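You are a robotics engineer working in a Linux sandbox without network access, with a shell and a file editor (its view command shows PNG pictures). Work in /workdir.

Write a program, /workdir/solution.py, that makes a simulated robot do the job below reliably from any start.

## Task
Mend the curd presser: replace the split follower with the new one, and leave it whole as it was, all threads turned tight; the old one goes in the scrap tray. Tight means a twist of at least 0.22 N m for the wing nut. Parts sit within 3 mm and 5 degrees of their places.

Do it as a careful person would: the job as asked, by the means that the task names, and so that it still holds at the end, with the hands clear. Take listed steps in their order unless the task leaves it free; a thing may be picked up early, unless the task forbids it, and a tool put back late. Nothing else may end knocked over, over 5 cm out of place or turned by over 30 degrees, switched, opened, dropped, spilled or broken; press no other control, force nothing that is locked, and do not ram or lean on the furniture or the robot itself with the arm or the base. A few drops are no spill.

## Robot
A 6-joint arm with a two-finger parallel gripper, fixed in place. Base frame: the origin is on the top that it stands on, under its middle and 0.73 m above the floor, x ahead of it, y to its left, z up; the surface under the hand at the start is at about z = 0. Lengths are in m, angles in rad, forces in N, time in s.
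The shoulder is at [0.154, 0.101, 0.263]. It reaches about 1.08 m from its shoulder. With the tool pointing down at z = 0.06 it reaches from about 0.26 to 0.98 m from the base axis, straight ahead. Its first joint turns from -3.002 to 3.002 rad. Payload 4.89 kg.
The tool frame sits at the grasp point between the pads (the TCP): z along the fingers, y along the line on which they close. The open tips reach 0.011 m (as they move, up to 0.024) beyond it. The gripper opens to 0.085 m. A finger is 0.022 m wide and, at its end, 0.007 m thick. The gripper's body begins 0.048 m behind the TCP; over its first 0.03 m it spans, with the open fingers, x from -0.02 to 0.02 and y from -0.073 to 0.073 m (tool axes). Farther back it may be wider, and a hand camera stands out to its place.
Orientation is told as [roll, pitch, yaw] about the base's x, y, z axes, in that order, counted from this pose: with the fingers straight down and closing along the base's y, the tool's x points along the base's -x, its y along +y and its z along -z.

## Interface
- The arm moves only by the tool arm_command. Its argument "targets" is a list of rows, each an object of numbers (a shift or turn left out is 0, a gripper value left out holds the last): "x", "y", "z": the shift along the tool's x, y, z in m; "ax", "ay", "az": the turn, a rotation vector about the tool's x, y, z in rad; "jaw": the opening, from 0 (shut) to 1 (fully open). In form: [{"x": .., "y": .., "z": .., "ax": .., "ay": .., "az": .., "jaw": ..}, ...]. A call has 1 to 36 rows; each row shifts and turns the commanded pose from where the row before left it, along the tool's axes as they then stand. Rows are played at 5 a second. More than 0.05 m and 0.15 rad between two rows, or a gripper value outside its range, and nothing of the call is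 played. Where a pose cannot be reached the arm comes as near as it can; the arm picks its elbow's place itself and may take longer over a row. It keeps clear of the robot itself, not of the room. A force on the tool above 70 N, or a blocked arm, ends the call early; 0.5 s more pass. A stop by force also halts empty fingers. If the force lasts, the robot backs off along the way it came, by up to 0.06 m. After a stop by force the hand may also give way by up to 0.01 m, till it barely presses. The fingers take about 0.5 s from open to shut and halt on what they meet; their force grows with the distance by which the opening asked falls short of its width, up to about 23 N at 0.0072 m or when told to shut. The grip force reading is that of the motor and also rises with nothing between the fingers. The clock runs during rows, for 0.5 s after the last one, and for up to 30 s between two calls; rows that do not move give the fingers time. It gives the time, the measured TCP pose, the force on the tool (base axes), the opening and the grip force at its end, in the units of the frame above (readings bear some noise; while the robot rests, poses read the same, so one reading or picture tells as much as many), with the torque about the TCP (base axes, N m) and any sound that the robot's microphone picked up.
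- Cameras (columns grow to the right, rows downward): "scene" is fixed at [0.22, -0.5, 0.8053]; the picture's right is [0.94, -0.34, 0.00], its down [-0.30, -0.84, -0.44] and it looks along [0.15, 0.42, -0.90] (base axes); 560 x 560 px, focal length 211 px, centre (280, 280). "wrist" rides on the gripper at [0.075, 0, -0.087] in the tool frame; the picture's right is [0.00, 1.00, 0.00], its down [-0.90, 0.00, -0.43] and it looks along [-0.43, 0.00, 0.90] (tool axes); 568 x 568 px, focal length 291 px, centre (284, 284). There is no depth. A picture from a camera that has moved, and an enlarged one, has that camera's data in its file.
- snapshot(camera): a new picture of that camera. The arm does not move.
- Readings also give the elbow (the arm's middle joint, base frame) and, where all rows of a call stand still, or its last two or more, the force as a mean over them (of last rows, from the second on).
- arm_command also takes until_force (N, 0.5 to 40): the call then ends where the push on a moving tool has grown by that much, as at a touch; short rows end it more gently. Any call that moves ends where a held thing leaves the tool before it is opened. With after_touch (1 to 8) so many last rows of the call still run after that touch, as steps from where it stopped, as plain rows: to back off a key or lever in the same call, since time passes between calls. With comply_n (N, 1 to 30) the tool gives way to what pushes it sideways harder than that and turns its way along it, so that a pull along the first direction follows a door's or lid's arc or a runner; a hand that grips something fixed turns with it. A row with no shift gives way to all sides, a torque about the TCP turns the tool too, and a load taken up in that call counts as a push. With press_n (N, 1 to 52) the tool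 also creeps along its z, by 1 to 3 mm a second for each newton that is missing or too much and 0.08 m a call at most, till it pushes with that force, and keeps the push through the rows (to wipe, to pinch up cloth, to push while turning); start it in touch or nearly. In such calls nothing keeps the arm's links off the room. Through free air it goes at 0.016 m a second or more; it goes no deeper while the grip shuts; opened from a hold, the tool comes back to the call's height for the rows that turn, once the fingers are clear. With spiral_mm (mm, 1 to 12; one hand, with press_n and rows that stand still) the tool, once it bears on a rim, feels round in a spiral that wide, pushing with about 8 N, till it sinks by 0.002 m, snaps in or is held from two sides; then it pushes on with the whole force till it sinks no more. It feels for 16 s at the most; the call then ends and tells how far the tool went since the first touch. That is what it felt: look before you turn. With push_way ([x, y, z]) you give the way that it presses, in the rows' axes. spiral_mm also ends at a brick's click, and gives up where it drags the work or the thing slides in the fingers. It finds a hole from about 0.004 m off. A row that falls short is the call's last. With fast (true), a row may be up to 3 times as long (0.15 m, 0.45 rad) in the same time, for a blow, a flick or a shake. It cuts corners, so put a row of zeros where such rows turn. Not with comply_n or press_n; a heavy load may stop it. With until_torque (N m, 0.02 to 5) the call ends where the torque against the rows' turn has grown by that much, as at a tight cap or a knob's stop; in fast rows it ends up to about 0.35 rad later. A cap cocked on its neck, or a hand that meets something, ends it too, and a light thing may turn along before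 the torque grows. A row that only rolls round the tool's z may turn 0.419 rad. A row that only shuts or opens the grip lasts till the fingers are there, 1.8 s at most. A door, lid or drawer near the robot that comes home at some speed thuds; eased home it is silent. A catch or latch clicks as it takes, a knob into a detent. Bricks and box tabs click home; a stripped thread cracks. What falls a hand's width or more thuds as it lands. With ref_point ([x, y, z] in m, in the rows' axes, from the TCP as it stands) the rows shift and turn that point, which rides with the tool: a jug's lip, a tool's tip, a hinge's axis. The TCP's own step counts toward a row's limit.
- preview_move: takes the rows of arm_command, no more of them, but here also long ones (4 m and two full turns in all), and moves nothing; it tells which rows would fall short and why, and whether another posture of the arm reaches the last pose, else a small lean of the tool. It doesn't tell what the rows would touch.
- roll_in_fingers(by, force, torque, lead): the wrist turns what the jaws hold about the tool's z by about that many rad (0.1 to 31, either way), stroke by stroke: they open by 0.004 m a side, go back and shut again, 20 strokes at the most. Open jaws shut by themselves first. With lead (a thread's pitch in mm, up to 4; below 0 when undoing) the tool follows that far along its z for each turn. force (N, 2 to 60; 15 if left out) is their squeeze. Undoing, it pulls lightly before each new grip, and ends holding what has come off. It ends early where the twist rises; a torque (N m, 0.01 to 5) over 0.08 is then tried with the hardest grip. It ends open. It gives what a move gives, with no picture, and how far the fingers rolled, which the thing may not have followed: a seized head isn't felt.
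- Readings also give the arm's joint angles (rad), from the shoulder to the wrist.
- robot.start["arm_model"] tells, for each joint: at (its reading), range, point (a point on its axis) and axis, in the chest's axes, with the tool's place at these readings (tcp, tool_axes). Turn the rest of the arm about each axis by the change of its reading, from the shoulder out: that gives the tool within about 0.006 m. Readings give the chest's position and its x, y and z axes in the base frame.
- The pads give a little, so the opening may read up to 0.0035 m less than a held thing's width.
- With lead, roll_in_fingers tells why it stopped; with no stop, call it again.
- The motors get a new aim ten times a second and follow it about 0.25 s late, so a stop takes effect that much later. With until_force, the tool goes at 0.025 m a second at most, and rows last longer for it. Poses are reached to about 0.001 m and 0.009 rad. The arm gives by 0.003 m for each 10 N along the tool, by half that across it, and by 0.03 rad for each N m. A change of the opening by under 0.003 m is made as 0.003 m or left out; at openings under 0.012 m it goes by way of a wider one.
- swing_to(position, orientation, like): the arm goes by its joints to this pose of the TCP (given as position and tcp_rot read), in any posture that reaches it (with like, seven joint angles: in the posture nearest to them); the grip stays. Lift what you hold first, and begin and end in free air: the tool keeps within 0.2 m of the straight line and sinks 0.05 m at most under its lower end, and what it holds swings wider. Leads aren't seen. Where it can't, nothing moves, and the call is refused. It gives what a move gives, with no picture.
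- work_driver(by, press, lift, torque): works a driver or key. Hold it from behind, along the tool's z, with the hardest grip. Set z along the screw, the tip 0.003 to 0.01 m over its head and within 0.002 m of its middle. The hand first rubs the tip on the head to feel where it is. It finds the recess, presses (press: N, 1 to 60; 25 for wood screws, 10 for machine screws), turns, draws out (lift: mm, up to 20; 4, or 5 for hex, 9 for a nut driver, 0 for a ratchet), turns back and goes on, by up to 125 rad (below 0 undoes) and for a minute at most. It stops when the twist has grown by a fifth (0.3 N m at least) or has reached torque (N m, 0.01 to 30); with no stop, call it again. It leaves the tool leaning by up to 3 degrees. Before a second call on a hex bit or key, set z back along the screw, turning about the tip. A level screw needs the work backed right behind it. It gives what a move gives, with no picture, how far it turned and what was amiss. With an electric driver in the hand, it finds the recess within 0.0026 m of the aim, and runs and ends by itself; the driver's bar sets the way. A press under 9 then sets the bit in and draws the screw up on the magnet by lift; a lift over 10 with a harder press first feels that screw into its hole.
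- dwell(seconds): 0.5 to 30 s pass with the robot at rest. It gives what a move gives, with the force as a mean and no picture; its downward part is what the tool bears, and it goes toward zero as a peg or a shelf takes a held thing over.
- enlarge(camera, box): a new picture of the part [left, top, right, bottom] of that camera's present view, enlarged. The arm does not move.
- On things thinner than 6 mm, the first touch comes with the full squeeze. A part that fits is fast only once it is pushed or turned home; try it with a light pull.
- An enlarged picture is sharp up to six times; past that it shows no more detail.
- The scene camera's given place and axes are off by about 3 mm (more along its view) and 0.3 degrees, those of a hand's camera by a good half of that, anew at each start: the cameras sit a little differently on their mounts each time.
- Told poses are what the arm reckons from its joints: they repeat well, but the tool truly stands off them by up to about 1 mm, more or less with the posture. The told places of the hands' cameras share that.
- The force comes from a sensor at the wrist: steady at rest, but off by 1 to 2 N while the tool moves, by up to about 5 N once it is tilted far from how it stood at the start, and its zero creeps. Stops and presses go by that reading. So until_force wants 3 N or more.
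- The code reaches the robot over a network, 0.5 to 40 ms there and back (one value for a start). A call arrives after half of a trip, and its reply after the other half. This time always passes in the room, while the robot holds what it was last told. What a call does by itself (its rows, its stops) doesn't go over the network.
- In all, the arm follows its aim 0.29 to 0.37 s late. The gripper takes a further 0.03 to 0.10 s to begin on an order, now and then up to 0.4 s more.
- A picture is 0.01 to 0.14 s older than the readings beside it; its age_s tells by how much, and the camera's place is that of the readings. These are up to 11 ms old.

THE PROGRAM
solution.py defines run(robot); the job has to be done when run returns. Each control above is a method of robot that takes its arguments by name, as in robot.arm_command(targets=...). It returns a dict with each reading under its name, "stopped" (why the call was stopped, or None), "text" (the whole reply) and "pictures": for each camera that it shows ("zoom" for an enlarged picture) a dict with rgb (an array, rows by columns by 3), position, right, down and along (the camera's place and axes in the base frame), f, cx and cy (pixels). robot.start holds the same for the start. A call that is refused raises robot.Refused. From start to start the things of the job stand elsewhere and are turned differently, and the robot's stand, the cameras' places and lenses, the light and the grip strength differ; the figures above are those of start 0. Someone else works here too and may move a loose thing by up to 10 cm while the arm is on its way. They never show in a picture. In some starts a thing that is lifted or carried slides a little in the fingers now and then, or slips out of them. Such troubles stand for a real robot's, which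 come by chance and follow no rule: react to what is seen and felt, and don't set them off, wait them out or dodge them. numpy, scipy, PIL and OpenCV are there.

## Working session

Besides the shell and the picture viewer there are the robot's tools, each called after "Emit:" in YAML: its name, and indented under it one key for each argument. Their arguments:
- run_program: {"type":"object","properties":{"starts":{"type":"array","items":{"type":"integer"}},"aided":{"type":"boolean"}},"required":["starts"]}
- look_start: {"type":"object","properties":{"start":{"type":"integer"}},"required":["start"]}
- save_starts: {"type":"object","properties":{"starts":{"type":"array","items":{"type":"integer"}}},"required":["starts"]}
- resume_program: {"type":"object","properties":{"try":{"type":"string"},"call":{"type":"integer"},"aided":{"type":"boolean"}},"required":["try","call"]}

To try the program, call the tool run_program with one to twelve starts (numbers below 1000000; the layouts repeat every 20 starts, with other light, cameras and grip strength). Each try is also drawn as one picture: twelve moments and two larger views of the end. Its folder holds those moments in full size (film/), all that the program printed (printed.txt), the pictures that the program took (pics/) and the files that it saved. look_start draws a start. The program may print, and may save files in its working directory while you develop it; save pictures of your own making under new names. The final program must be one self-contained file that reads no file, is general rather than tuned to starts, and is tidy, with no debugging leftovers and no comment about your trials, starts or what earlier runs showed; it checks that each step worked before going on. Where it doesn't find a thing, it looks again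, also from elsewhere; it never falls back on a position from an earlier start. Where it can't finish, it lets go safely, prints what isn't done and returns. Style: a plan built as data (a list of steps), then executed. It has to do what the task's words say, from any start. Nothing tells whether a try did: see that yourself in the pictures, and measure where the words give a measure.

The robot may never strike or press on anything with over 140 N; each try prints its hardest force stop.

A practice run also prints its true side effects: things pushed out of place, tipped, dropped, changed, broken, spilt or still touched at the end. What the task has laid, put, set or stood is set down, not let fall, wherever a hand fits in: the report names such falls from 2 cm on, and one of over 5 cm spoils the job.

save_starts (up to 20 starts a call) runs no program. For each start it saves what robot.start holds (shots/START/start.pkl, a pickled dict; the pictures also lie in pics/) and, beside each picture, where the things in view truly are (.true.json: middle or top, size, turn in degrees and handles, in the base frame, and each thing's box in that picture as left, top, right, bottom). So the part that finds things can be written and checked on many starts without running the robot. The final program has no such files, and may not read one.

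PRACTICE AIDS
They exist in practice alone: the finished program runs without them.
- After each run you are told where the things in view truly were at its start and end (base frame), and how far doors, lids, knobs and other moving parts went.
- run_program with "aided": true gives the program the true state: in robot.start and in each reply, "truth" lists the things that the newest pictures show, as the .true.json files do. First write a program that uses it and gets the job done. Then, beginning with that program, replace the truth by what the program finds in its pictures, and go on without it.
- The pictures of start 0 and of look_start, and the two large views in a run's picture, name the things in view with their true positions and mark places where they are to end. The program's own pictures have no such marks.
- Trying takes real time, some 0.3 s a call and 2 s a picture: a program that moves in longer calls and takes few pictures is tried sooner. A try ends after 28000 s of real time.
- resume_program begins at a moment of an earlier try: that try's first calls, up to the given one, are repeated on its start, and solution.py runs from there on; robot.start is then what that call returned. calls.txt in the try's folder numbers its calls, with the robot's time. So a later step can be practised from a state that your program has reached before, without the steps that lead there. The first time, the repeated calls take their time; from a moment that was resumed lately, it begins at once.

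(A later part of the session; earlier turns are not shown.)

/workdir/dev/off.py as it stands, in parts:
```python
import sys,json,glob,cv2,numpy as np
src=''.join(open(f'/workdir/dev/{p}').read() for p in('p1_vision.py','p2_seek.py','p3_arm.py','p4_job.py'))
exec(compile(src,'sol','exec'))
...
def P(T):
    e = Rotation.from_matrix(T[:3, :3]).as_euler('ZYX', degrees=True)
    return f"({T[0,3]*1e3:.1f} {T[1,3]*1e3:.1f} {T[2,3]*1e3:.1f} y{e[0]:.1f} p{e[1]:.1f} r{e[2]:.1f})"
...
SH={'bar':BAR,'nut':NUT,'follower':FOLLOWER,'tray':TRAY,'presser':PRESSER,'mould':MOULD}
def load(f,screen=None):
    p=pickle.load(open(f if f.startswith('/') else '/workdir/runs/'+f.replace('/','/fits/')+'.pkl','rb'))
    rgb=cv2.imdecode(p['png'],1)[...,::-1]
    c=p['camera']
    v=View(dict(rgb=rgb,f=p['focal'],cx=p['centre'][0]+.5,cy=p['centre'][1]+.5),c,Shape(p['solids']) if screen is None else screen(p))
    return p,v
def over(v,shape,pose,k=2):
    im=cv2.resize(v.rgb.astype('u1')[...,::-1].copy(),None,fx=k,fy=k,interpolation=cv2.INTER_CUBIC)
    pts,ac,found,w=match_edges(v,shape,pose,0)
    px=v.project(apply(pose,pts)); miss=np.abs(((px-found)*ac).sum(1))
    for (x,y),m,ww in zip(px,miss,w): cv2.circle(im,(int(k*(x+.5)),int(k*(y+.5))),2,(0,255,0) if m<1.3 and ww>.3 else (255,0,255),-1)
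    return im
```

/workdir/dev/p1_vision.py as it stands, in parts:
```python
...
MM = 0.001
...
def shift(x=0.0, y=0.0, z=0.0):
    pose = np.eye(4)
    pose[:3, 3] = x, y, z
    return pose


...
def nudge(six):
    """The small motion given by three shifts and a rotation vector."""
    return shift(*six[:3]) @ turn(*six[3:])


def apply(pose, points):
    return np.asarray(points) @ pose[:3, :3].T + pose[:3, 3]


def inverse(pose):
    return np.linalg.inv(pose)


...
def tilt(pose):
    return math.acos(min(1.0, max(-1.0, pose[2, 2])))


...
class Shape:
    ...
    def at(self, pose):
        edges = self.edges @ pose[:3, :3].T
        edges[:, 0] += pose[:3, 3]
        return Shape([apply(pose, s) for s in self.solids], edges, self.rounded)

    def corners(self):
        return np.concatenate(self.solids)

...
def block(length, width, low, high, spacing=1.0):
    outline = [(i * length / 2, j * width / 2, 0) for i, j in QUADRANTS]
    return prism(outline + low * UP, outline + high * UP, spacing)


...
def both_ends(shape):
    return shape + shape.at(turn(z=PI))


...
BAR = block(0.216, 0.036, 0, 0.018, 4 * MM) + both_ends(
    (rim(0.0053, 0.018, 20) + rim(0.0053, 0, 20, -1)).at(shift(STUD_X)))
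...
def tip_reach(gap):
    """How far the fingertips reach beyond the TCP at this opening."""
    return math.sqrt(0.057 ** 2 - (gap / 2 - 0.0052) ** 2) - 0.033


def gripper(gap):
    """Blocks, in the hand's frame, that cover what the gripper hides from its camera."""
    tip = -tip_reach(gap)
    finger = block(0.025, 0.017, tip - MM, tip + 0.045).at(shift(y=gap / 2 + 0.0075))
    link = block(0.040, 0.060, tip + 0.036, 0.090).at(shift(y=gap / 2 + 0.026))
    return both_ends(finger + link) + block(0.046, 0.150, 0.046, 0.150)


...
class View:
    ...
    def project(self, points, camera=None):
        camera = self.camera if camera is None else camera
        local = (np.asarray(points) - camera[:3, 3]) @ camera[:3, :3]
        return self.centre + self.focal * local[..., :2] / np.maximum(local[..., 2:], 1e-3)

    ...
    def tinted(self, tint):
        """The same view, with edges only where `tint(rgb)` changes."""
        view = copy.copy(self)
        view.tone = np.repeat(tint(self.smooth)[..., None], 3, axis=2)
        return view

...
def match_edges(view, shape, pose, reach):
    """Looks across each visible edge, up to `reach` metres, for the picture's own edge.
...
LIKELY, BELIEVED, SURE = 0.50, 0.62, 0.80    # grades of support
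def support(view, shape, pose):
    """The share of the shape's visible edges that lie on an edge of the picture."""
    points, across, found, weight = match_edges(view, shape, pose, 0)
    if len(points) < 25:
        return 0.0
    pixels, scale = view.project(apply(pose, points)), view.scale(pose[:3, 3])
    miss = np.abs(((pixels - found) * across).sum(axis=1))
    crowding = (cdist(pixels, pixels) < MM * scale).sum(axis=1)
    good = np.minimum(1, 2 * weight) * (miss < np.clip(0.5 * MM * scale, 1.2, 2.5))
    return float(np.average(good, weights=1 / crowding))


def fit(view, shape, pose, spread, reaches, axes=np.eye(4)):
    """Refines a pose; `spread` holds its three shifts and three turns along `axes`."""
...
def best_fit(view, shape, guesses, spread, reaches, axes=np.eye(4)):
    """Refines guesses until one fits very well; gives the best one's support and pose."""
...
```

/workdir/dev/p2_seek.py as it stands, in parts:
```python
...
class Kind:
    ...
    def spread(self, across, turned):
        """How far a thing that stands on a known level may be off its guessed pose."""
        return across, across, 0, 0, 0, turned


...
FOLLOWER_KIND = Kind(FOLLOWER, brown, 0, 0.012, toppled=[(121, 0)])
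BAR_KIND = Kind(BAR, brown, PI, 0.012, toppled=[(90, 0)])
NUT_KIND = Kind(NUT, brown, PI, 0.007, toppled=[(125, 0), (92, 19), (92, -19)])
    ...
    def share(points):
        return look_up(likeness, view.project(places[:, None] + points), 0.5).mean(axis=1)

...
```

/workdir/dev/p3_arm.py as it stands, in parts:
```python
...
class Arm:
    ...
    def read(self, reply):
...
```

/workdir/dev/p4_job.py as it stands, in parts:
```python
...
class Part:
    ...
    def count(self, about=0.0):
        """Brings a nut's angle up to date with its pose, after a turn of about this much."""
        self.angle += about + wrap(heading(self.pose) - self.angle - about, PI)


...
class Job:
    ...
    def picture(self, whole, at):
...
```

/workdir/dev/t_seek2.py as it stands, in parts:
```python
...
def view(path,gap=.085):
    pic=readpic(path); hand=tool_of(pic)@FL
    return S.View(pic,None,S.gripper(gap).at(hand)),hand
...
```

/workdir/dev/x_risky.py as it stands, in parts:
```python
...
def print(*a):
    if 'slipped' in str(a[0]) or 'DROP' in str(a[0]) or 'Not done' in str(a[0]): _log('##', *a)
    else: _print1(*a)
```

View /workdir/dev/a.png

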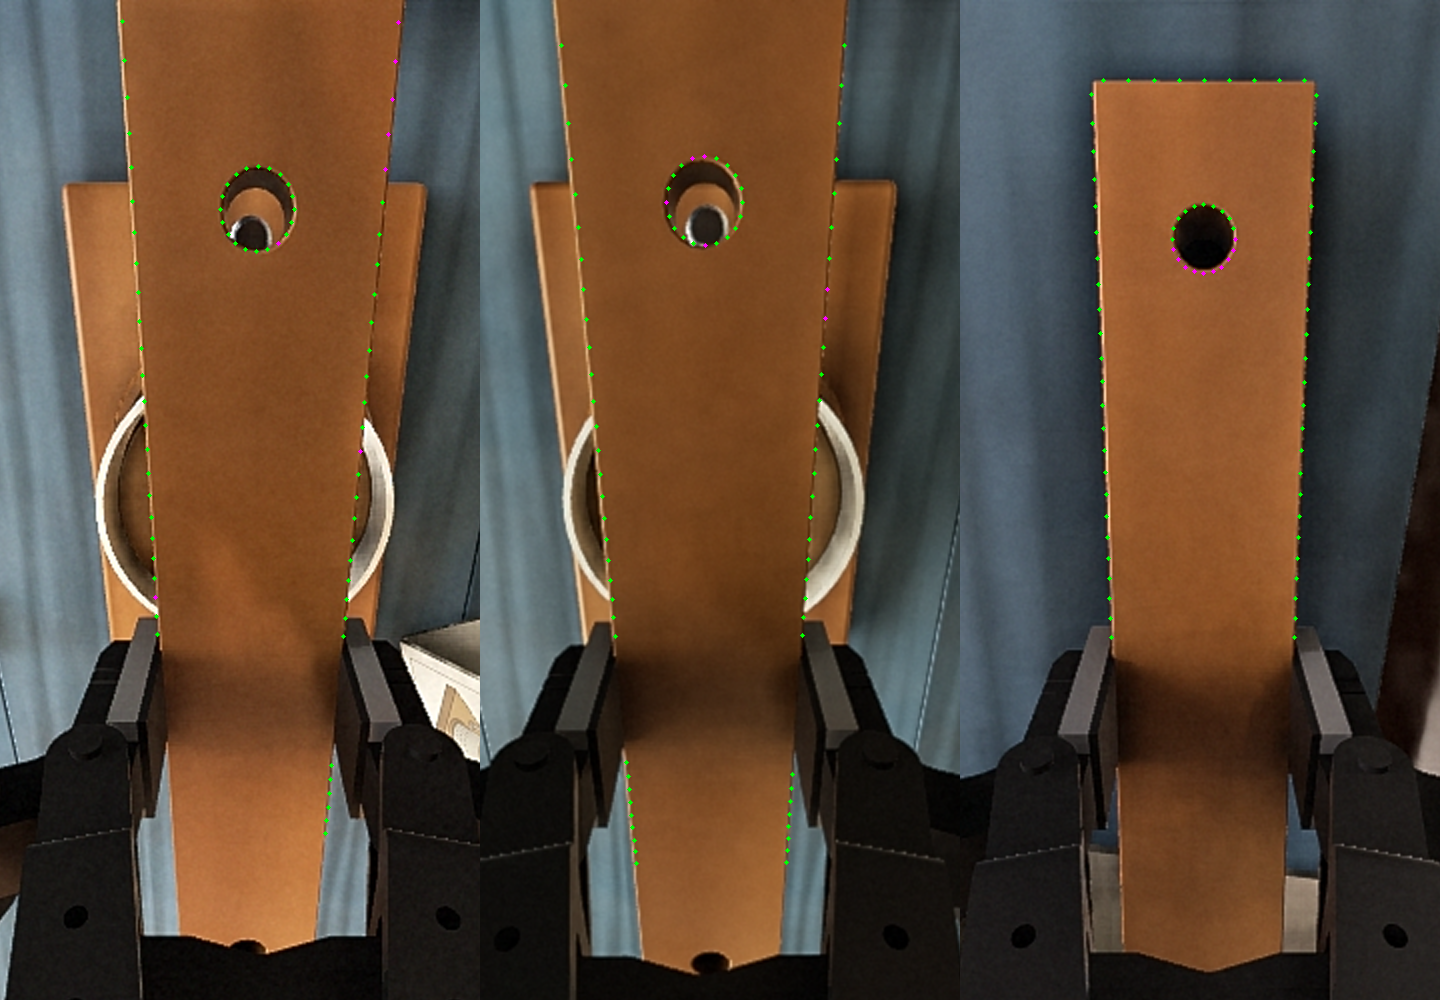

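```bash
cd /workdir/dev && cat > t_hold2.py <<'E'
from off import *
L=[p for p in pickle.load(open('idx.pkl','rb')) if p['shape']=='bar' and 'check_hold' in p['who'] and p['truth']]
def grip2(gap,inner):
    tip = -tip_reach(gap)
    finger = block(0.025, 0.017, tip - MM, tip + 0.045).at(shift(y=gap / 2 + 0.0075))
    link = block(0.040, 0.060, tip + 0.036, 0.090).at(shift(y=gap / 2 + 0.030+inner))
    return both_ends(finger + link) + block(0.046, 0.150, 0.046, 0.150)
def chroma(v,k):
    v=copy.copy(v); m=v.tone.mean(axis=2,keepdims=True); v.tone=(m+k*(v.tone-m)).astype(np.float32); return v
SP=(3 * MM, MM, 3 * MM, 0.01, 0.06, 0.02)
def variant(v,p,inner,k,mode):
    hand=p['axes']; v=copy.copy(v); v.screen=grip2(0.036,inner).at(hand); v=chroma(v,k)
    R=0.65*BAR_KIND.reaches; g0=p['guesses'][0]
    hold=inverse(hand)@g0
    slides = [(0, 0, 0, 0, 0, 0)] + [sign * np.array(six) for six in ((5 * MM, 0, 0, 0, 0, 0), (0, 0, 0, 0, 0.15, 0)) for sign in (1, -1)]
    G=[hand@nudge(s)@hold for s in slides]
    if mode=='first': return best_fit(v,BAR,G,SP,R,hand)
    if mode=='tight':
        f=best_fit(v,BAR,G[:1],np.array(SP)/6,R[2:],hand)
        if f[0]>SURE: return f
        return max(f,best_fit(v,BAR,G,SP,R,hand),key=first)
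V=[(-0.004,1,'first'),(0.0,1,'first'),(0.0,2,'first'),(0.0,4,'first'),(0.0,1,'tight'),(0.0,2,'tight'),(0.0,4,'tight')]
E=[[] for _ in V]
for q in L:
    p,v=load(q['f']); mid=np.array([0,0,0.009])
    t=[t for t in p['truth'] if 'bar' in t['name']]
    if not t: continue
    t=t[0]; h=inverse(p['axes']); tt=min(t['tilt'],180-t['tilt'])
    for e,var in zip(E,V):
        g,pose=variant(v,p,*var)
        e.append([*1e3*(apply(h@pose,mid)-apply(h,t['centre'])),math.degrees(tilt(pose))-tt,g])
for e,var in zip(E,V):
    e=np.array(e); print(var,'mean',e.mean(0).round(2),'sd',e.std(0).round(2),'max',np.abs(e[:,:4]).max(0).round(1),'min g',e[:,4].min().round(2),'pitch>1.2:',(np.abs(e[:,3])>1.2).sum(),'z>2.5',(np.abs(e[:,2])>2.5).sum())
E
time python3 t_hold2.py
```

```text
(-0.004, 1, 'first') mean [ 0.1  -0.24 -0.28  0.35  0.88] sd [0.49 0.47 1.49 0.57 0.04] max [1.4 1.3 3.8 2.2] min g 0.74 pitch>1.2: 9 z>2.5 12
(0.0, 1, 'first') mean [ 0.08 -0.22 -0.39  0.4   0.88] sd [0.5  0.5  1.63 0.46 0.04] max [1.4 1.4 3.9 2.7] min g 0.8 pitch>1.2: 4 z>2.5 15
(0.0, 2, 'first') mean [ 0.06 -0.16 -0.48  0.36  0.88] sd [0.47 0.45 1.38 0.43 0.03] max [1.4 1.2 3.4 2.9] min g 0.8 pitch>1.2: 2 z>2.5 10
(0.0, 4, 'first') mean [ 0.09 -0.1  -0.54  0.3   0.86] sd [0.57 0.44 1.36 0.45 0.03] max [1.5 1.3 4.2 3.3] min g 0.79 pitch>1.2: 2 z>2.5 8
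(0.0, 1, 'tight') mean [ 0.04 -0.15 -0.54  0.3   0.88] sd [0.48 0.46 1.15 0.44 0.04] max [1.5 1.1 3.8 2.7] min g 0.8 pitch>1.2: 2 z>2.5 8
(0.0, 2, 'tight') mean [ 0.09 -0.14 -0.38  0.27  0.87] sd [0.47 0.45 1.08 0.48 0.03] max [1.5 1.2 3.2 2.9] min g 0.8 pitch>1.2: 2 z>2.5 6
(0.0, 4, 'tight') mean [ 0.12 -0.08 -0.46  0.26  0.85] sd [0.58 0.44 1.15 0.49 0.04] max [1.5 1.3 3.9 3.3] min g 0.79 pitch>1.2: 3 z>2.5 8
real	0m13.803s
user	0m13.794s
sys	0m0.158s
```

```bash
cd /workdir/dev && cat >> t_hold2.py <<'E'
ims=[]
for q,e,e2 in zip([q for q in L if any('bar' in t['name'] for t in q['truth'])],E[5],E[4]):
    if abs(e[3])>1.0 or abs(e[2])>2.3:
        p,v=load(q['f']); g,pose=variant(v,p,*V[5]); print(q['f'][14:],np.round(e,1),np.round(e2,1),P(inverse(p['axes'])@pose),P(inverse(p['axes'])@p['guesses'][0]))
        if abs(e[3])>1.2 or abs(e[2])>2.9:
            v.screen=grip2(0.036,0).at(p['axes']); ims.append(over(v,BAR,pose)[:1000,350:790])
cv2.imwrite('a.png',np.hstack(ims[:4]))
E
python3 t_hold2.py | tail -n +8
```

```text
031_start1/fits/086.pkl [-1.2 -0.8 -2.6  0.   0.9] [-1.2 -0.7 -2.6  0.1  0.9] (-0.3 0.2 -27.6 y-0.2 p-0.2 r0.0) (-0.3 0.3 -27.6 y-0.2 p-0.2 r0.0)
033_start12/fits/110.pkl [ 0.3 -0.6  3.2  2.9  0.8] [ 0.3 -0.7  3.   2.7  0.8] (0.4 -0.6 -28.5 y-0.6 p-2.7 r0.5) (0.7 -0.7 -21.7 y0.0 p-0.2 r0.1)
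033_start13/fits/086.pkl [ 0.9 -0.8  3.2  0.5  0.8] [ 0.8 -0.9  2.9  0.5  0.8] (1.1 -0.8 -26.2 y-0.0 p0.7 r-0.2) (0.0 0.0 -25.0 y0.0 p0.0 r0.0)
033_start2/fits/024.pkl [-1.5  0.4 -3.2  0.3  0.9] [-1.5  0.4 -3.4  0.2  0.9] (0.5 0.3 -23.8 y0.0 p0.4 r-0.0) (0.0 0.0 -25.0 y-0.0 p0.0 r-0.0)
033_start2/fits/390.pkl [ 0.2 -0.1 -2.4  1.   0.9] [-0.7  0.2 -3.8  0.2  0.9] (-0.1 0.0 -28.8 y0.2 p1.0 r-0.0) (-0.0 0.0 -25.0 y0.0 p0.0 r-0.0)
035_start2/fits/020.pkl [-0.3  0.  -2.8  0.4  0.9] [-0.3  0.  -3.1  0.7  0.9] (0.4 0.2 -23.6 y-0.1 p0.4 r-0.0) (-0.0 0.0 -25.0 y0.0 p0.0 r0.0)
035_start2/fits/061.pkl [ 0.  -0.4 -1.8  1.   0.8] [-0.  -0.3 -1.9  1.   0.8] (0.0 -0.1 -28.7 y0.1 p1.0 r-0.1) (0.0 0.0 -25.0 y0.0 p0.0 r0.0)
035_start2/fits/062.pkl [-0.8 -0.3 -3.2  0.5  0.9] [-0.9 -0.3 -3.4  0.4  0.9] (-0.5 0.3 -30.0 y-0.2 p-0.3 r0.3) (-0.2 -0.3 -26.5 y-0.5 p-2.0 r0.4)
039_start105/fits/036.pkl [ 0.  -0.3  0.9 -1.2  0.8] [-0.3  0.1 -1.1 -0.   0.9] (0.1 -0.1 -24.7 y-0.3 p-1.2 r0.5) (0.2 -0.2 -24.8 y-0.2 p-1.9 r0.5)
039_start105/fits/037.pkl [ 0.6 -0.4  0.4 -1.8  0.8] [ 0.6 -0.4  0.4 -1.8  0.8] (0.2 -0.2 -24.5 y-0.3 p-1.6 r0.5) (0.1 -0.3 -24.2 y-0.4 p-1.7 r0.5)
```

View /workdir/dev/a.png

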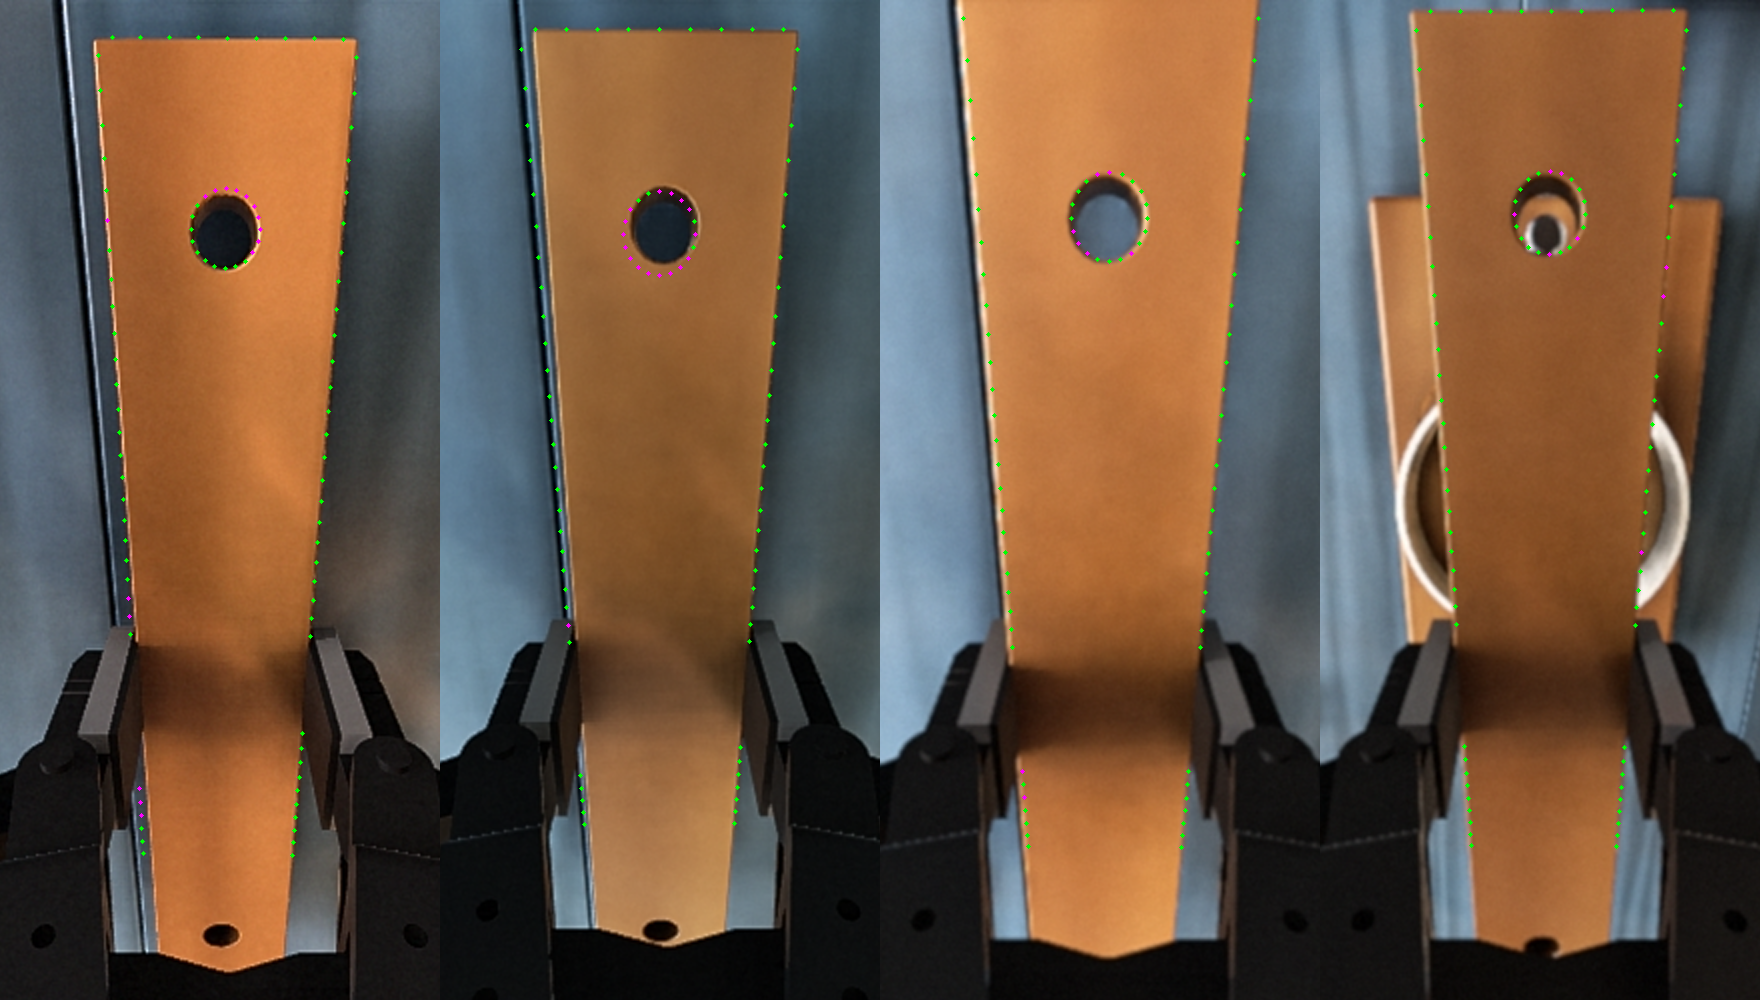

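```bash
cd /workdir/dev && cat > t_dir.py <<'E'
from off import *
from multiprocessing import Pool
from scipy.linalg import eigh
def sup2(view,shape,pose):
    points, across, found, weight = match_edges(view, shape, pose, 0)
    if len(points) < 25: return 0.0,0.0
    pixels, scale = view.project(apply(pose, points)), view.scale(pose[:3, 3])
    miss = np.abs(((pixels - found) * across).sum(axis=1))
    crowding = (cdist(pixels, pixels) < MM * scale).sum(axis=1)
    good = np.minimum(1, 2 * weight) * (miss < np.clip(0.5 * MM * scale, 1.2, 2.5))
    A=(across.T/crowding)@across; B=(across.T*good/crowding)@across
    w=across@np.linalg.eigh(A)[1][:,0]
    return float(np.average(good, weights=1 / crowding)), float(np.average(good,weights=w**2/crowding)), float(np.linalg.eigh(A)[0][0])
def one(q):
    p,v=load(q['f']); sh=SH[p['shape']]
    c=apply(p['pose'],(sh.corners().min(0)+sh.corners().max(0))/2)
    T=[t for t in p['truth'] if 'centre' in t and p['shape'] in t['name']]
    err=min([np.linalg.norm(c-t['centre']) for t in T] or [1.0])
    out=[(q['f'],p['shape'],p['who'],err,*sup2(v,sh,p['pose']))]
    if p['shape']=='bar' and err<0.004 and p['grade']>0.7:
        for d in (0.02,-0.02,0.06,-0.06):
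            pose=fit(v,sh,p['pose']@shift(d),BAR_KIND.spread(3*MM,0.2),0.65*BAR_KIND.reaches)
            out.append((q['f'],'bar','SHIFT '+p['who'],np.linalg.norm((pose-p['pose'])[:3,3]),*sup2(v,sh,pose)))
    return out
if __name__=='__main__':
    L=[p for p in pickle.load(open('idx.pkl','rb')) if p['truth'] and p['shape'] in('bar','nut','follower') and p['grade']>0.45 and 'propped' not in p['who']]
    with Pool(2) as Q: R=sum(Q.map(one,L,20),[])
    pickle.dump(R,open('dir.pkl','wb'))
E
time python3 t_dir.py; python3 - <<'E'
import pickle,numpy as np
R=[r for r in pickle.load(open('/workdir/dev/dir.pkl','rb')) if len(r)==7]
for sh in ('bar','nut','follower'):
    for nm,f in (('right',lambda r:r[3]<0.005),('wrong',lambda r:r[3]>0.012 and r[4]>0.5)):
        a=np.array([r[4:] for r in R if r[1]==sh and f(r)])
        if len(a): print(sh,nm,len(a),'mean s',np.percentile(a[:,0],[1,5,50,95,99]).round(2),'weak',np.percentile(a[:,1],[0,1,5,50,95,99,100]).round(2),'diff',np.percentile(a[:,0]-a[:,1],[50,95,99,100]).round(2))
E
```

```text
bar right 562 mean s [0.62 0.68 0.86 0.93 0.95] weak [0.24 0.34 0.48 0.74 0.94 0.97 1.  ] diff [0.14 0.36 0.45 0.59]
bar wrong 2145 mean s [0.5  0.53 0.65 0.77 0.85] weak [0.   0.   0.01 0.1  0.52 0.81 1.  ] diff [0.54 0.69 0.74 0.84]
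nut right 1529 mean s [0.65 0.8  0.97 1.   1.  ] weak [0.49 0.61 0.79 0.97 1.   1.   1.  ] diff [0.   0.05 0.09 0.18]
nut wrong 69 mean s [0.5  0.51 0.56 0.72 0.83] weak [0.3  0.32 0.34 0.54 0.72 0.78 0.79] diff [0.03 0.25 0.33 0.47]
follower right 625 mean s [0.53 0.63 0.88 0.97 0.99] weak [0.44 0.55 0.66 0.91 1.   1.   1.  ] diff [-0.02  0.09  0.13  0.18]
follower wrong 41 mean s [0.5  0.51 0.54 0.66 0.67] weak [0.41 0.42 0.43 0.55 0.77 0.91 0.92] diff [-0.    0.09  0.14  0.15]
real	0m52.016s
user	1m24.725s
sys	0m15.883s
```

```bash
cd /workdir/dev && python3 - <<'E'
import pickle,numpy as np
R=[r for r in pickle.load(open('/workdir/dev/dir.pkl','rb')) if len(r)==7 and r[1]=='bar']
print('right with low weak')
for r in sorted((r for r in R if r[3]<0.005 and r[5]<0.42),key=lambda r:r[5]): print(r[0][14:],r[2],f'{r[3]*1e3:.0f}',np.round(r[4:],2))
print('wrong with high weak')
W=sorted((r for r in R if r[3]>0.012 and r[4]>0.62 and r[5]>0.36),key=lambda r:-r[5]); print(len(W),sum(r[3]>0.012 and r[4]>0.62 for r in R))
for r in W[::3]: print(r[0][14:],r[2],f'{r[3]*1e3:.0f}',np.round(r[4:],2))
E
```

```text
right with low weak
035_start6/fits/018.pkl lower.check_hold.best_fit 3 [0.82 0.24 9.63]
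031_start2/fits/205.pkl approach.view_at.best_fit 4 [ 0.79  0.27 17.26]
031_start2/fits/089.pkl approach.view_at.best_fit 2 [ 0.68  0.27 40.6 ]
031_start2/fits/181.pkl search.sight.best_fit 2 [0.71 0.32 9.62]
033_start4/fits/018.pkl lower.check_hold.best_fit 4 [0.82 0.33 9.66]
024_start20/fits/022.pkl lower.check_hold.best_fit 3 [0.82 0.34 9.67]
033_start9/fits/072.pkl lower.check_hold.best_fit 2 [0.8  0.34 9.59]
031_start2/fits/197.pkl approach.view_at.best_fit 4 [ 0.8   0.35 17.26]
031_start4/fits/025.pkl lower.check_hold.best_fit 3 [0.83 0.37 9.64]
031_start4/fits/052.pkl find.view_at.best_fit 3 [ 0.73  0.39 54.79]
031_start7/fits/028.pkl find.view_at.best_fit 5 [ 0.83  0.39 40.76]
033_start10/fits/024.pkl find.view_at.best_fit 2 [ 0.84  0.41 34.14]
027_start20/fits/018.pkl lower.check_hold.best_fit 3 [0.82 0.42 9.67]
wrong with high weak
83 1324
031_start2/fits/077.pkl find.view_at.best_fit 63 [1. 1. 0.]
030_start9/fits/155.pkl search.sight.best_fit 123 [0.66 1.   4.01]
030_start10/fits/071.pkl search.sight.best_fit 137 [0.68 1.   4.01]
031_start5/fits/140.pkl find.view_at.best_fit 239 [ 0.76  0.95 38.17]
031_start5/fits/136.pkl search.sight.best_fit 239 [ 0.72  0.87 38.18]
031_start5/fits/130.pkl find.view_at.best_fit 239 [ 0.97  0.86 40.9 ]
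030_start10/fits/101.pkl search.sight.best_fit 127 [ 0.74  0.82 13.73]
031_start2/fits/150.pkl find.view_at.best_fit 57 [0.83 0.8  4.96]
030_start9/fits/153.pkl search.sight.best_fit 125 [0.65 0.76 4.01]
031_start2/fits/156.pkl find.view_at.best_fit 61 [0.85 0.75 3.95]
031_start5/fits/146.pkl search.sight.best_fit 239 [ 0.92  0.75 18.68]
030_start10/fits/114.pkl find.view_at.best_fit 136 [ 0.69  0.72 14.24]
030_start4/fits/024.pkl search.sight.best_fit 125 [ 0.7   0.7  10.46]
031_start2/fits/142.pkl find.view_at.best_fit 43 [0.82 0.67 5.98]
030_start10/fits/149.pkl search.sight.best_fit 132 [ 0.63  0.66 31.24]
030_start10/fits/151.pkl search.sight.best_fit 132 [ 0.65  0.65 30.39]
030_start4/fits/041.pkl search.sight.best_fit 107 [ 0.67  0.63 14.07]
030_start4/fits/120.pkl search.sight.best_fit 126 [ 0.64  0.6  15.99]
030_start9/fits/097.pkl search.sight.best_fit 148 [ 0.69  0.57 22.65]
030_start4/fits/058.pkl search.sight.best_fit 125 [0.67 0.55 8.04]
033_start13/fits/212.pkl find.view_at.best_fit 15 [ 0.65  0.54 45.96]
035_start2/fits/035.pkl search.sight.best_fit 16 [0.69 0.54 8.63]
030_start9/fits/076.pkl search.sight.best_fit 139 [0.67 0.53 8.11]
033_start13/fits/256.pkl find.view_at.best_fit 15 [ 0.64  0.52 45.95]
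031_start2/fits/183.pkl find.view_at.best_fit 46 [0.81 0.5  7.93]
035_start12/fits/103.pkl SHIFT inspect.view_at.best_fit 18 [ 0.72  0.41 21.1 ]
030_start10/fits/191.pkl search.sight.best_fit 253 [ 0.64  0.39 13.08]
030_start9/fits/098.pkl find.view_at.best_fit 148 [ 0.67  0.38 22.65]
```

```bash
cd /workdir/dev && cat >> off.py <<'E'
def sub(f,pairs):
    s=open('/workdir/dev/'+f).read()
    for a,b in pairs:
        assert s.count(a)==1,(f,a,s.count(a))
        s=s.replace(a,b)
    open('/workdir/dev/'+f,'w').write(s)
E
python3 - <<'E'
from off import *
sub('p1_vision.py',[('''    """The share of the shape's visible edges that lie on an edge of the picture."""
''','''    """The share of the shape's visible edges that lie on an edge of the picture.

    It is lower where the edges of the rarest direction miss, as a long thing's ends may.
    """
'''),
('''    crowding = (cdist(pixels, pixels) < MM * scale).sum(axis=1)
''','''    share = 1 / (cdist(pixels, pixels) < MM * scale).sum(axis=1)
    rare = share * (across @ np.linalg.eigh(across.T * share @ across)[1][:, 0]) ** 2
'''),
('''    return float(np.average(good, weights=1 / crowding))
''','''    return float(min(good @ share / share.sum(), good @ rare / (rare.sum() + 2) + 0.3))
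''')])
E
python3 t_hold2.py; cat > t_s.py <<'E'
from off import *
L=[p for p in pickle.load(open('idx.pkl','rb')) if p['shape'] in('presser','tray','mould') and p['grade']>0.45]
R={}
for q in L:
    p,v=load(q['f'])
    if p['shape']=='tray': v=v.tinted(red)
    R.setdefault(p['shape'],[]).append((p['grade'],support(v,SH[p['shape']],p['pose'])))
for k,a in R.items():
    a=np.array(a); print(k,len(a),np.percentile(a[:,0]-a[:,1],[0,50,90,100]).round(2),a[:,1].min().round(2))
E
python3 t_s.py
```

```text
(-0.004, 1, 'first') mean [ 0.12 -0.23 -0.32  0.4   0.82] sd [0.66 0.48 1.46 0.59 0.09] max [3.3 1.3 3.9 2.7] min g 0.57 pitch>1.2: 9 z>2.5 10
(0.0, 1, 'first') mean [ 0.07 -0.23 -0.36  0.47  0.82] sd [0.56 0.5  1.6  0.52 0.08] max [3.  1.4 3.9 2.7] min g 0.57 pitch>1.2: 6 z>2.5 13
(0.0, 2, 'first') mean [ 0.01 -0.16 -0.48  0.38  0.81] sd [0.49 0.45 1.38 0.45 0.07] max [1.4 1.2 3.4 2.9] min g 0.64 pitch>1.2: 3 z>2.5 10
(0.0, 4, 'first') mean [ 0.07 -0.1  -0.53  0.34  0.79] sd [0.7  0.44 1.37 0.5  0.07] max [2.8 1.3 4.2 3.3] min g 0.61 pitch>1.2: 5 z>2.5 8
(0.0, 1, 'tight') mean [-0.01 -0.16 -0.57  0.33  0.84] sd [0.46 0.47 1.19 0.47 0.07] max [1.5 1.1 3.8 2.7] min g 0.71 pitch>1.2: 3 z>2.5 7
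(0.0, 2, 'tight') mean [-0.01 -0.14 -0.46  0.33  0.82] sd [0.48 0.46 1.16 0.51 0.06] max [1.5 1.2 3.2 2.9] min g 0.64 pitch>1.2: 3 z>2.5 6
(0.0, 4, 'tight') mean [ 0.01 -0.09 -0.49  0.32  0.79] sd [0.65 0.44 1.19 0.53 0.06] max [2.5 1.3 3.9 3.3] min g 0.63 pitch>1.2: 6 z>2.5 7
024_start20/fits/022.pkl [ 0.6 -0.2  1.1  1.3  0.6] [-0.1 -0.3  1.7  1.7  0.7] (0.2 -0.4 -24.5 y0.2 p1.3 r-0.1) (0.0 0.0 -25.0 y0.0 p0.0 r0.0)
031_start1/fits/086.pkl [-1.2 -0.8 -2.6  0.   0.8] [-0.9 -0.9 -2.   0.5  0.9] (-0.3 0.2 -27.6 y-0.2 p-0.2 r0.0) (-0.3 0.3 -27.6 y-0.2 p-0.2 r0.0)
033_start12/fits/110.pkl [ 0.3 -0.6  3.2  2.9  0.8] [ 0.3 -0.7  3.   2.7  0.8] (0.4 -0.6 -28.5 y-0.6 p-2.7 r0.5) (0.7 -0.7 -21.7 y0.0 p-0.2 r0.1)
033_start13/fits/086.pkl [ 0.9 -0.8  3.2  0.5  0.8] [ 0.8 -0.9  2.9  0.5  0.8] (1.1 -0.8 -26.2 y-0.0 p0.7 r-0.2) (0.0 0.0 -25.0 y0.0 p0.0 r0.0)
033_start2/fits/024.pkl [-1.5  0.4 -3.2  0.3  0.8] [-1.5  0.4 -3.4  0.2  0.8] (0.5 0.3 -23.8 y0.0 p0.4 r-0.0) (0.0 0.0 -25.0 y-0.0 p0.0 r-0.0)
033_start2/fits/390.pkl [ 0.2 -0.1 -2.4  1.   0.9] [-0.7  0.2 -3.8  0.2  0.9] (-0.1 0.0 -28.8 y0.2 p1.0 r-0.0) (-0.0 0.0 -25.0 y0.0 p0.0 r-0.0)
035_start2/fits/020.pkl [-0.3  0.  -2.8  0.4  0.8] [-0.3  0.  -3.1  0.7  0.8] (0.4 0.2 -23.6 y-0.1 p0.4 r-0.0) (-0.0 0.0 -25.0 y0.0 p0.0 r0.0)
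035_start2/fits/061.pkl [ 0.  -0.4 -1.8  1.   0.8] [-0.  -0.3 -1.9  1.   0.8] (0.0 -0.1 -28.7 y0.1 p1.0 r-0.1) (0.0 0.0 -25.0 y0.0 p0.0 r0.0)
035_start2/fits/062.pkl [-0.8 -0.3 -3.2  0.5  0.9] [-0.9 -0.3 -3.4  0.4  0.9] (-0.5 0.3 -30.0 y-0.2 p-0.3 r0.3) (-0.2 -0.3 -26.5 y-0.5 p-2.0 r0.4)
039_start105/fits/036.pkl [ 0.  -0.3  0.9 -1.2  0.8] [-0.3  0.1 -1.1 -0.   0.9] (0.1 -0.1 -24.7 y-0.3 p-1.2 r0.5) (0.2 -0.2 -24.8 y-0.2 p-1.9 r0.5)
039_start105/fits/037.pkl [ 0.6 -0.4  0.4 -1.8  0.8] [ 0.6 -0.4  0.4 -1.8  0.8] (0.2 -0.2 -24.5 y-0.3 p-1.6 r0.5) (0.1 -0.3 -24.2 y-0.4 p-1.7 r0.5)
presser 70 [-0.  0.  0.  0.] 0.66
tray 153 [0. 0. 0. 0.] 0.67
mould 41 [0. 0. 0. 0.] 0.72
```

```bash
cd /workdir/dev && python3 - <<'E'
from off import *
sub('p1_vision.py',[("link = block(0.040, 0.060, tip + 0.036, 0.090).at(shift(y=gap / 2 + 0.026))","link = block(0.040, 0.056, tip + 0.036, 0.090).at(shift(y=gap / 2 + 0.028))")])
E
cat > t_hold3.py <<'E'
from off import *
for name,kind,grip,gap,spin in (('nut',NUT_KIND,0.026,0.018,0.2),('follower',FOLLOWER_KIND,0.056,0.036,0)):
    L=[p for p in pickle.load(open('idx.pkl','rb')) if p['shape']==name and 'check_hold' in p['who'] and p['truth']]
    sh=kind.shape; mid=(sh.corners().min(0)+sh.corners().max(0))/2; E=[]
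    for q in L:
        p,v=load(q['f']); hand=p['axes']; v.screen=gripper(gap).at(hand); h=inverse(hand)
        SP=np.array((3 * MM, MM, 3 * MM, 0.01, 0.06, spin)); R=0.65*kind.reaches
        hold=h@p['guesses'][0]
        slides = [(0, 0, 0, 0, 0, 0)] + [sign * np.array(six) for six in ((5 * MM, 0, 0, 0, 0, 0), (0, 0, 0, 0, 0.15, 0)) for sign in (1, -1)]
        a=best_fit(v,sh,[hand@nudge(s)@hold for s in slides],SP,R,hand)
        b=best_fit(v,sh,[hand@shift(z=-grip)],SP/6,R[2:],hand)
        b=b if b[0]>SURE else max(a,b,key=first)
        T=[t for t in p['truth'] if 'centre' in t and name in t['name']]
        if not T: continue
        t=min(T,key=lambda t:np.linalg.norm(apply(a[1],mid)-t['centre']))
        E.append([[*1e3*(apply(h@x,mid)-apply(h,t['centre'])),math.degrees(tilt(x))-t['tilt'],g] for g,x in ((p['grade'],p['pose']),a,b)])
    E=np.array(E)
    for k,nm in enumerate(('old','new mask','tight')):
        e=E[:,k]; print(name,nm,len(e),'mean',e.mean(0).round(2),'sd',e.std(0).round(2),'p97',np.percentile(np.abs(e[:,:4]),97,axis=0).round(1),'max',np.abs(e[:,:4]).max(0).round(1),'min g',e[:,4].min().round(2))
E
python3 t_hold3.py
```

```text
nut old 176 mean [ 0.12 -0.07 -0.4   0.26  0.99] sd [0.52 0.43 0.73 0.25 0.04] p97 [0.9 1.  1.2 0.7] max [3.9 1.6 7.5 0.9] min g 0.54
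nut new mask 176 mean [ 0.1  -0.07 -0.36  0.27  0.98] sd [0.55 0.43 0.84 0.26 0.06] p97 [0.8 1.  1.2 0.7] max [4.8 1.6 9.4 1. ] min g 0.52
nut tight 176 mean [ 0.08 -0.06 -0.34  0.2   0.98] sd [0.58 0.43 0.83 0.27 0.06] p97 [0.9 1.  1.2 0.7] max [4.8 1.6 9.4 1.6] min g 0.52
follower old 78 mean [-0.74 -0.    0.39  1.31  0.94] sd [0.53 0.39 0.53 0.44 0.04] p97 [1.7 0.9 1.3 2.1] max [2.  1.2 1.4 2.6] min g 0.85
follower new mask 78 mean [-0.89 -0.03  0.56  1.59  0.93] sd [0.47 0.39 0.41 0.37 0.04] p97 [1.8 0.9 1.2 2.3] max [2.  1.1 1.4 3.4] min g 0.8
follower tight 78 mean [-0.72 -0.03  0.37  1.18  0.93] sd [0.47 0.39 0.42 0.25 0.04] p97 [1.7 0.9 1.1 1.6] max [1.8 1.1 1.2 1.8] min g 0.84
```

```bash
cd /workdir/dev && cat > t_hold4.py <<'E'
from off import *
name,kind,grip,gap,spin=('nut',NUT_KIND,0.026,0.018,0.2)
L=[p for p in pickle.load(open('idx.pkl','rb')) if p['shape']==name and 'check_hold' in p['who'] and p['truth']]
sh=kind.shape; mid=(sh.corners().min(0)+sh.corners().max(0))/2; ims=[]
for q in L:
    p,v=load(q['f']); hand=p['axes']; v.screen=gripper(gap).at(hand); h=inverse(hand)
    SP=np.array((3 * MM, MM, 3 * MM, 0.01, 0.06, spin)); R=0.65*kind.reaches
    hold=h@p['guesses'][0]
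    slides = [(0, 0, 0, 0, 0, 0)] + [sign * np.array(six) for six in ((5 * MM, 0, 0, 0, 0, 0), (0, 0, 0, 0, 0.15, 0)) for sign in (1, -1)]
    a=best_fit(v,sh,[hand@nudge(s)@hold for s in slides],SP,R,hand)
    T=[t for t in p['truth'] if 'centre' in t and name in t['name']]
    t=min(T,key=lambda t:np.linalg.norm(apply(a[1],mid)-t['centre']))
    tr=1e3*(apply(h,t['centre'])-mid)
    if a[0]<0.85 or abs(tr[2]+26)>2.5 or abs(tr[0])>2 or t['tilt']>2:
        print(q['f'][14:],round(p['grade'],2),round(a[0],2),P(h@a[1]),'true',tr.round(1),t['tilt'],'prior',P(hold))
        if a[0]<0.85: ims.append(cv2.resize(over(v,sh,a[1]),(600,600)))
cv2.imwrite('a.png',np.hstack(ims[:3]))
E
python3 t_hold4.py
```

```text
029_start20/fits/015.pkl 0.54 0.55 (0.7 -0.1 -25.9 y-0.9 p-1.2 r-0.2) true [  0.5  -0.2 -25.6] 0 prior (0.0 0.0 -26.0 y-0.0 p0.0 r0.0)
031_start5/fits/089.pkl 1.0 1.0 (-0.1 -0.1 -29.0 y-0.4 p-0.1 r-0.6) true [  0.6  -0.1 -28.7] 1 prior (0.0 0.0 -26.0 y-0.0 p0.0 r0.0)
035_start12/fits/022.pkl 0.8 0.52 (-4.3 0.0 -27.1 y0.8 p-0.8 r0.1) true [  0.4   0.1 -36.5] 0 prior (0.6 -0.0 -25.9 y-0.2 p-0.4 r0.2)
035_start12/fits/023.pkl 0.97 0.59 (0.3 -0.0 -36.5 y0.9 p0.2 r-0.9) true [  0.5  -0.3 -35.6] 0 prior (-3.5 -0.1 -29.0 y0.5 p-0.4 r-0.0)
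035_start12/fits/029.pkl 1.0 1.0 (0.8 -0.1 -30.0 y-0.3 p-0.2 r-0.6) true [  0.3   0.1 -29.4] 1 prior (0.0 -0.0 -26.0 y0.0 p0.0 r0.0)
037_start12/fits/100.pkl 1.0 1.0 (-0.1 -0.0 -29.3 y-0.4 p-0.3 r-0.5) true [ -0.1   0.4 -29.3] 1 prior (-0.0 0.0 -26.0 y0.0 p0.0 r-0.0)
```

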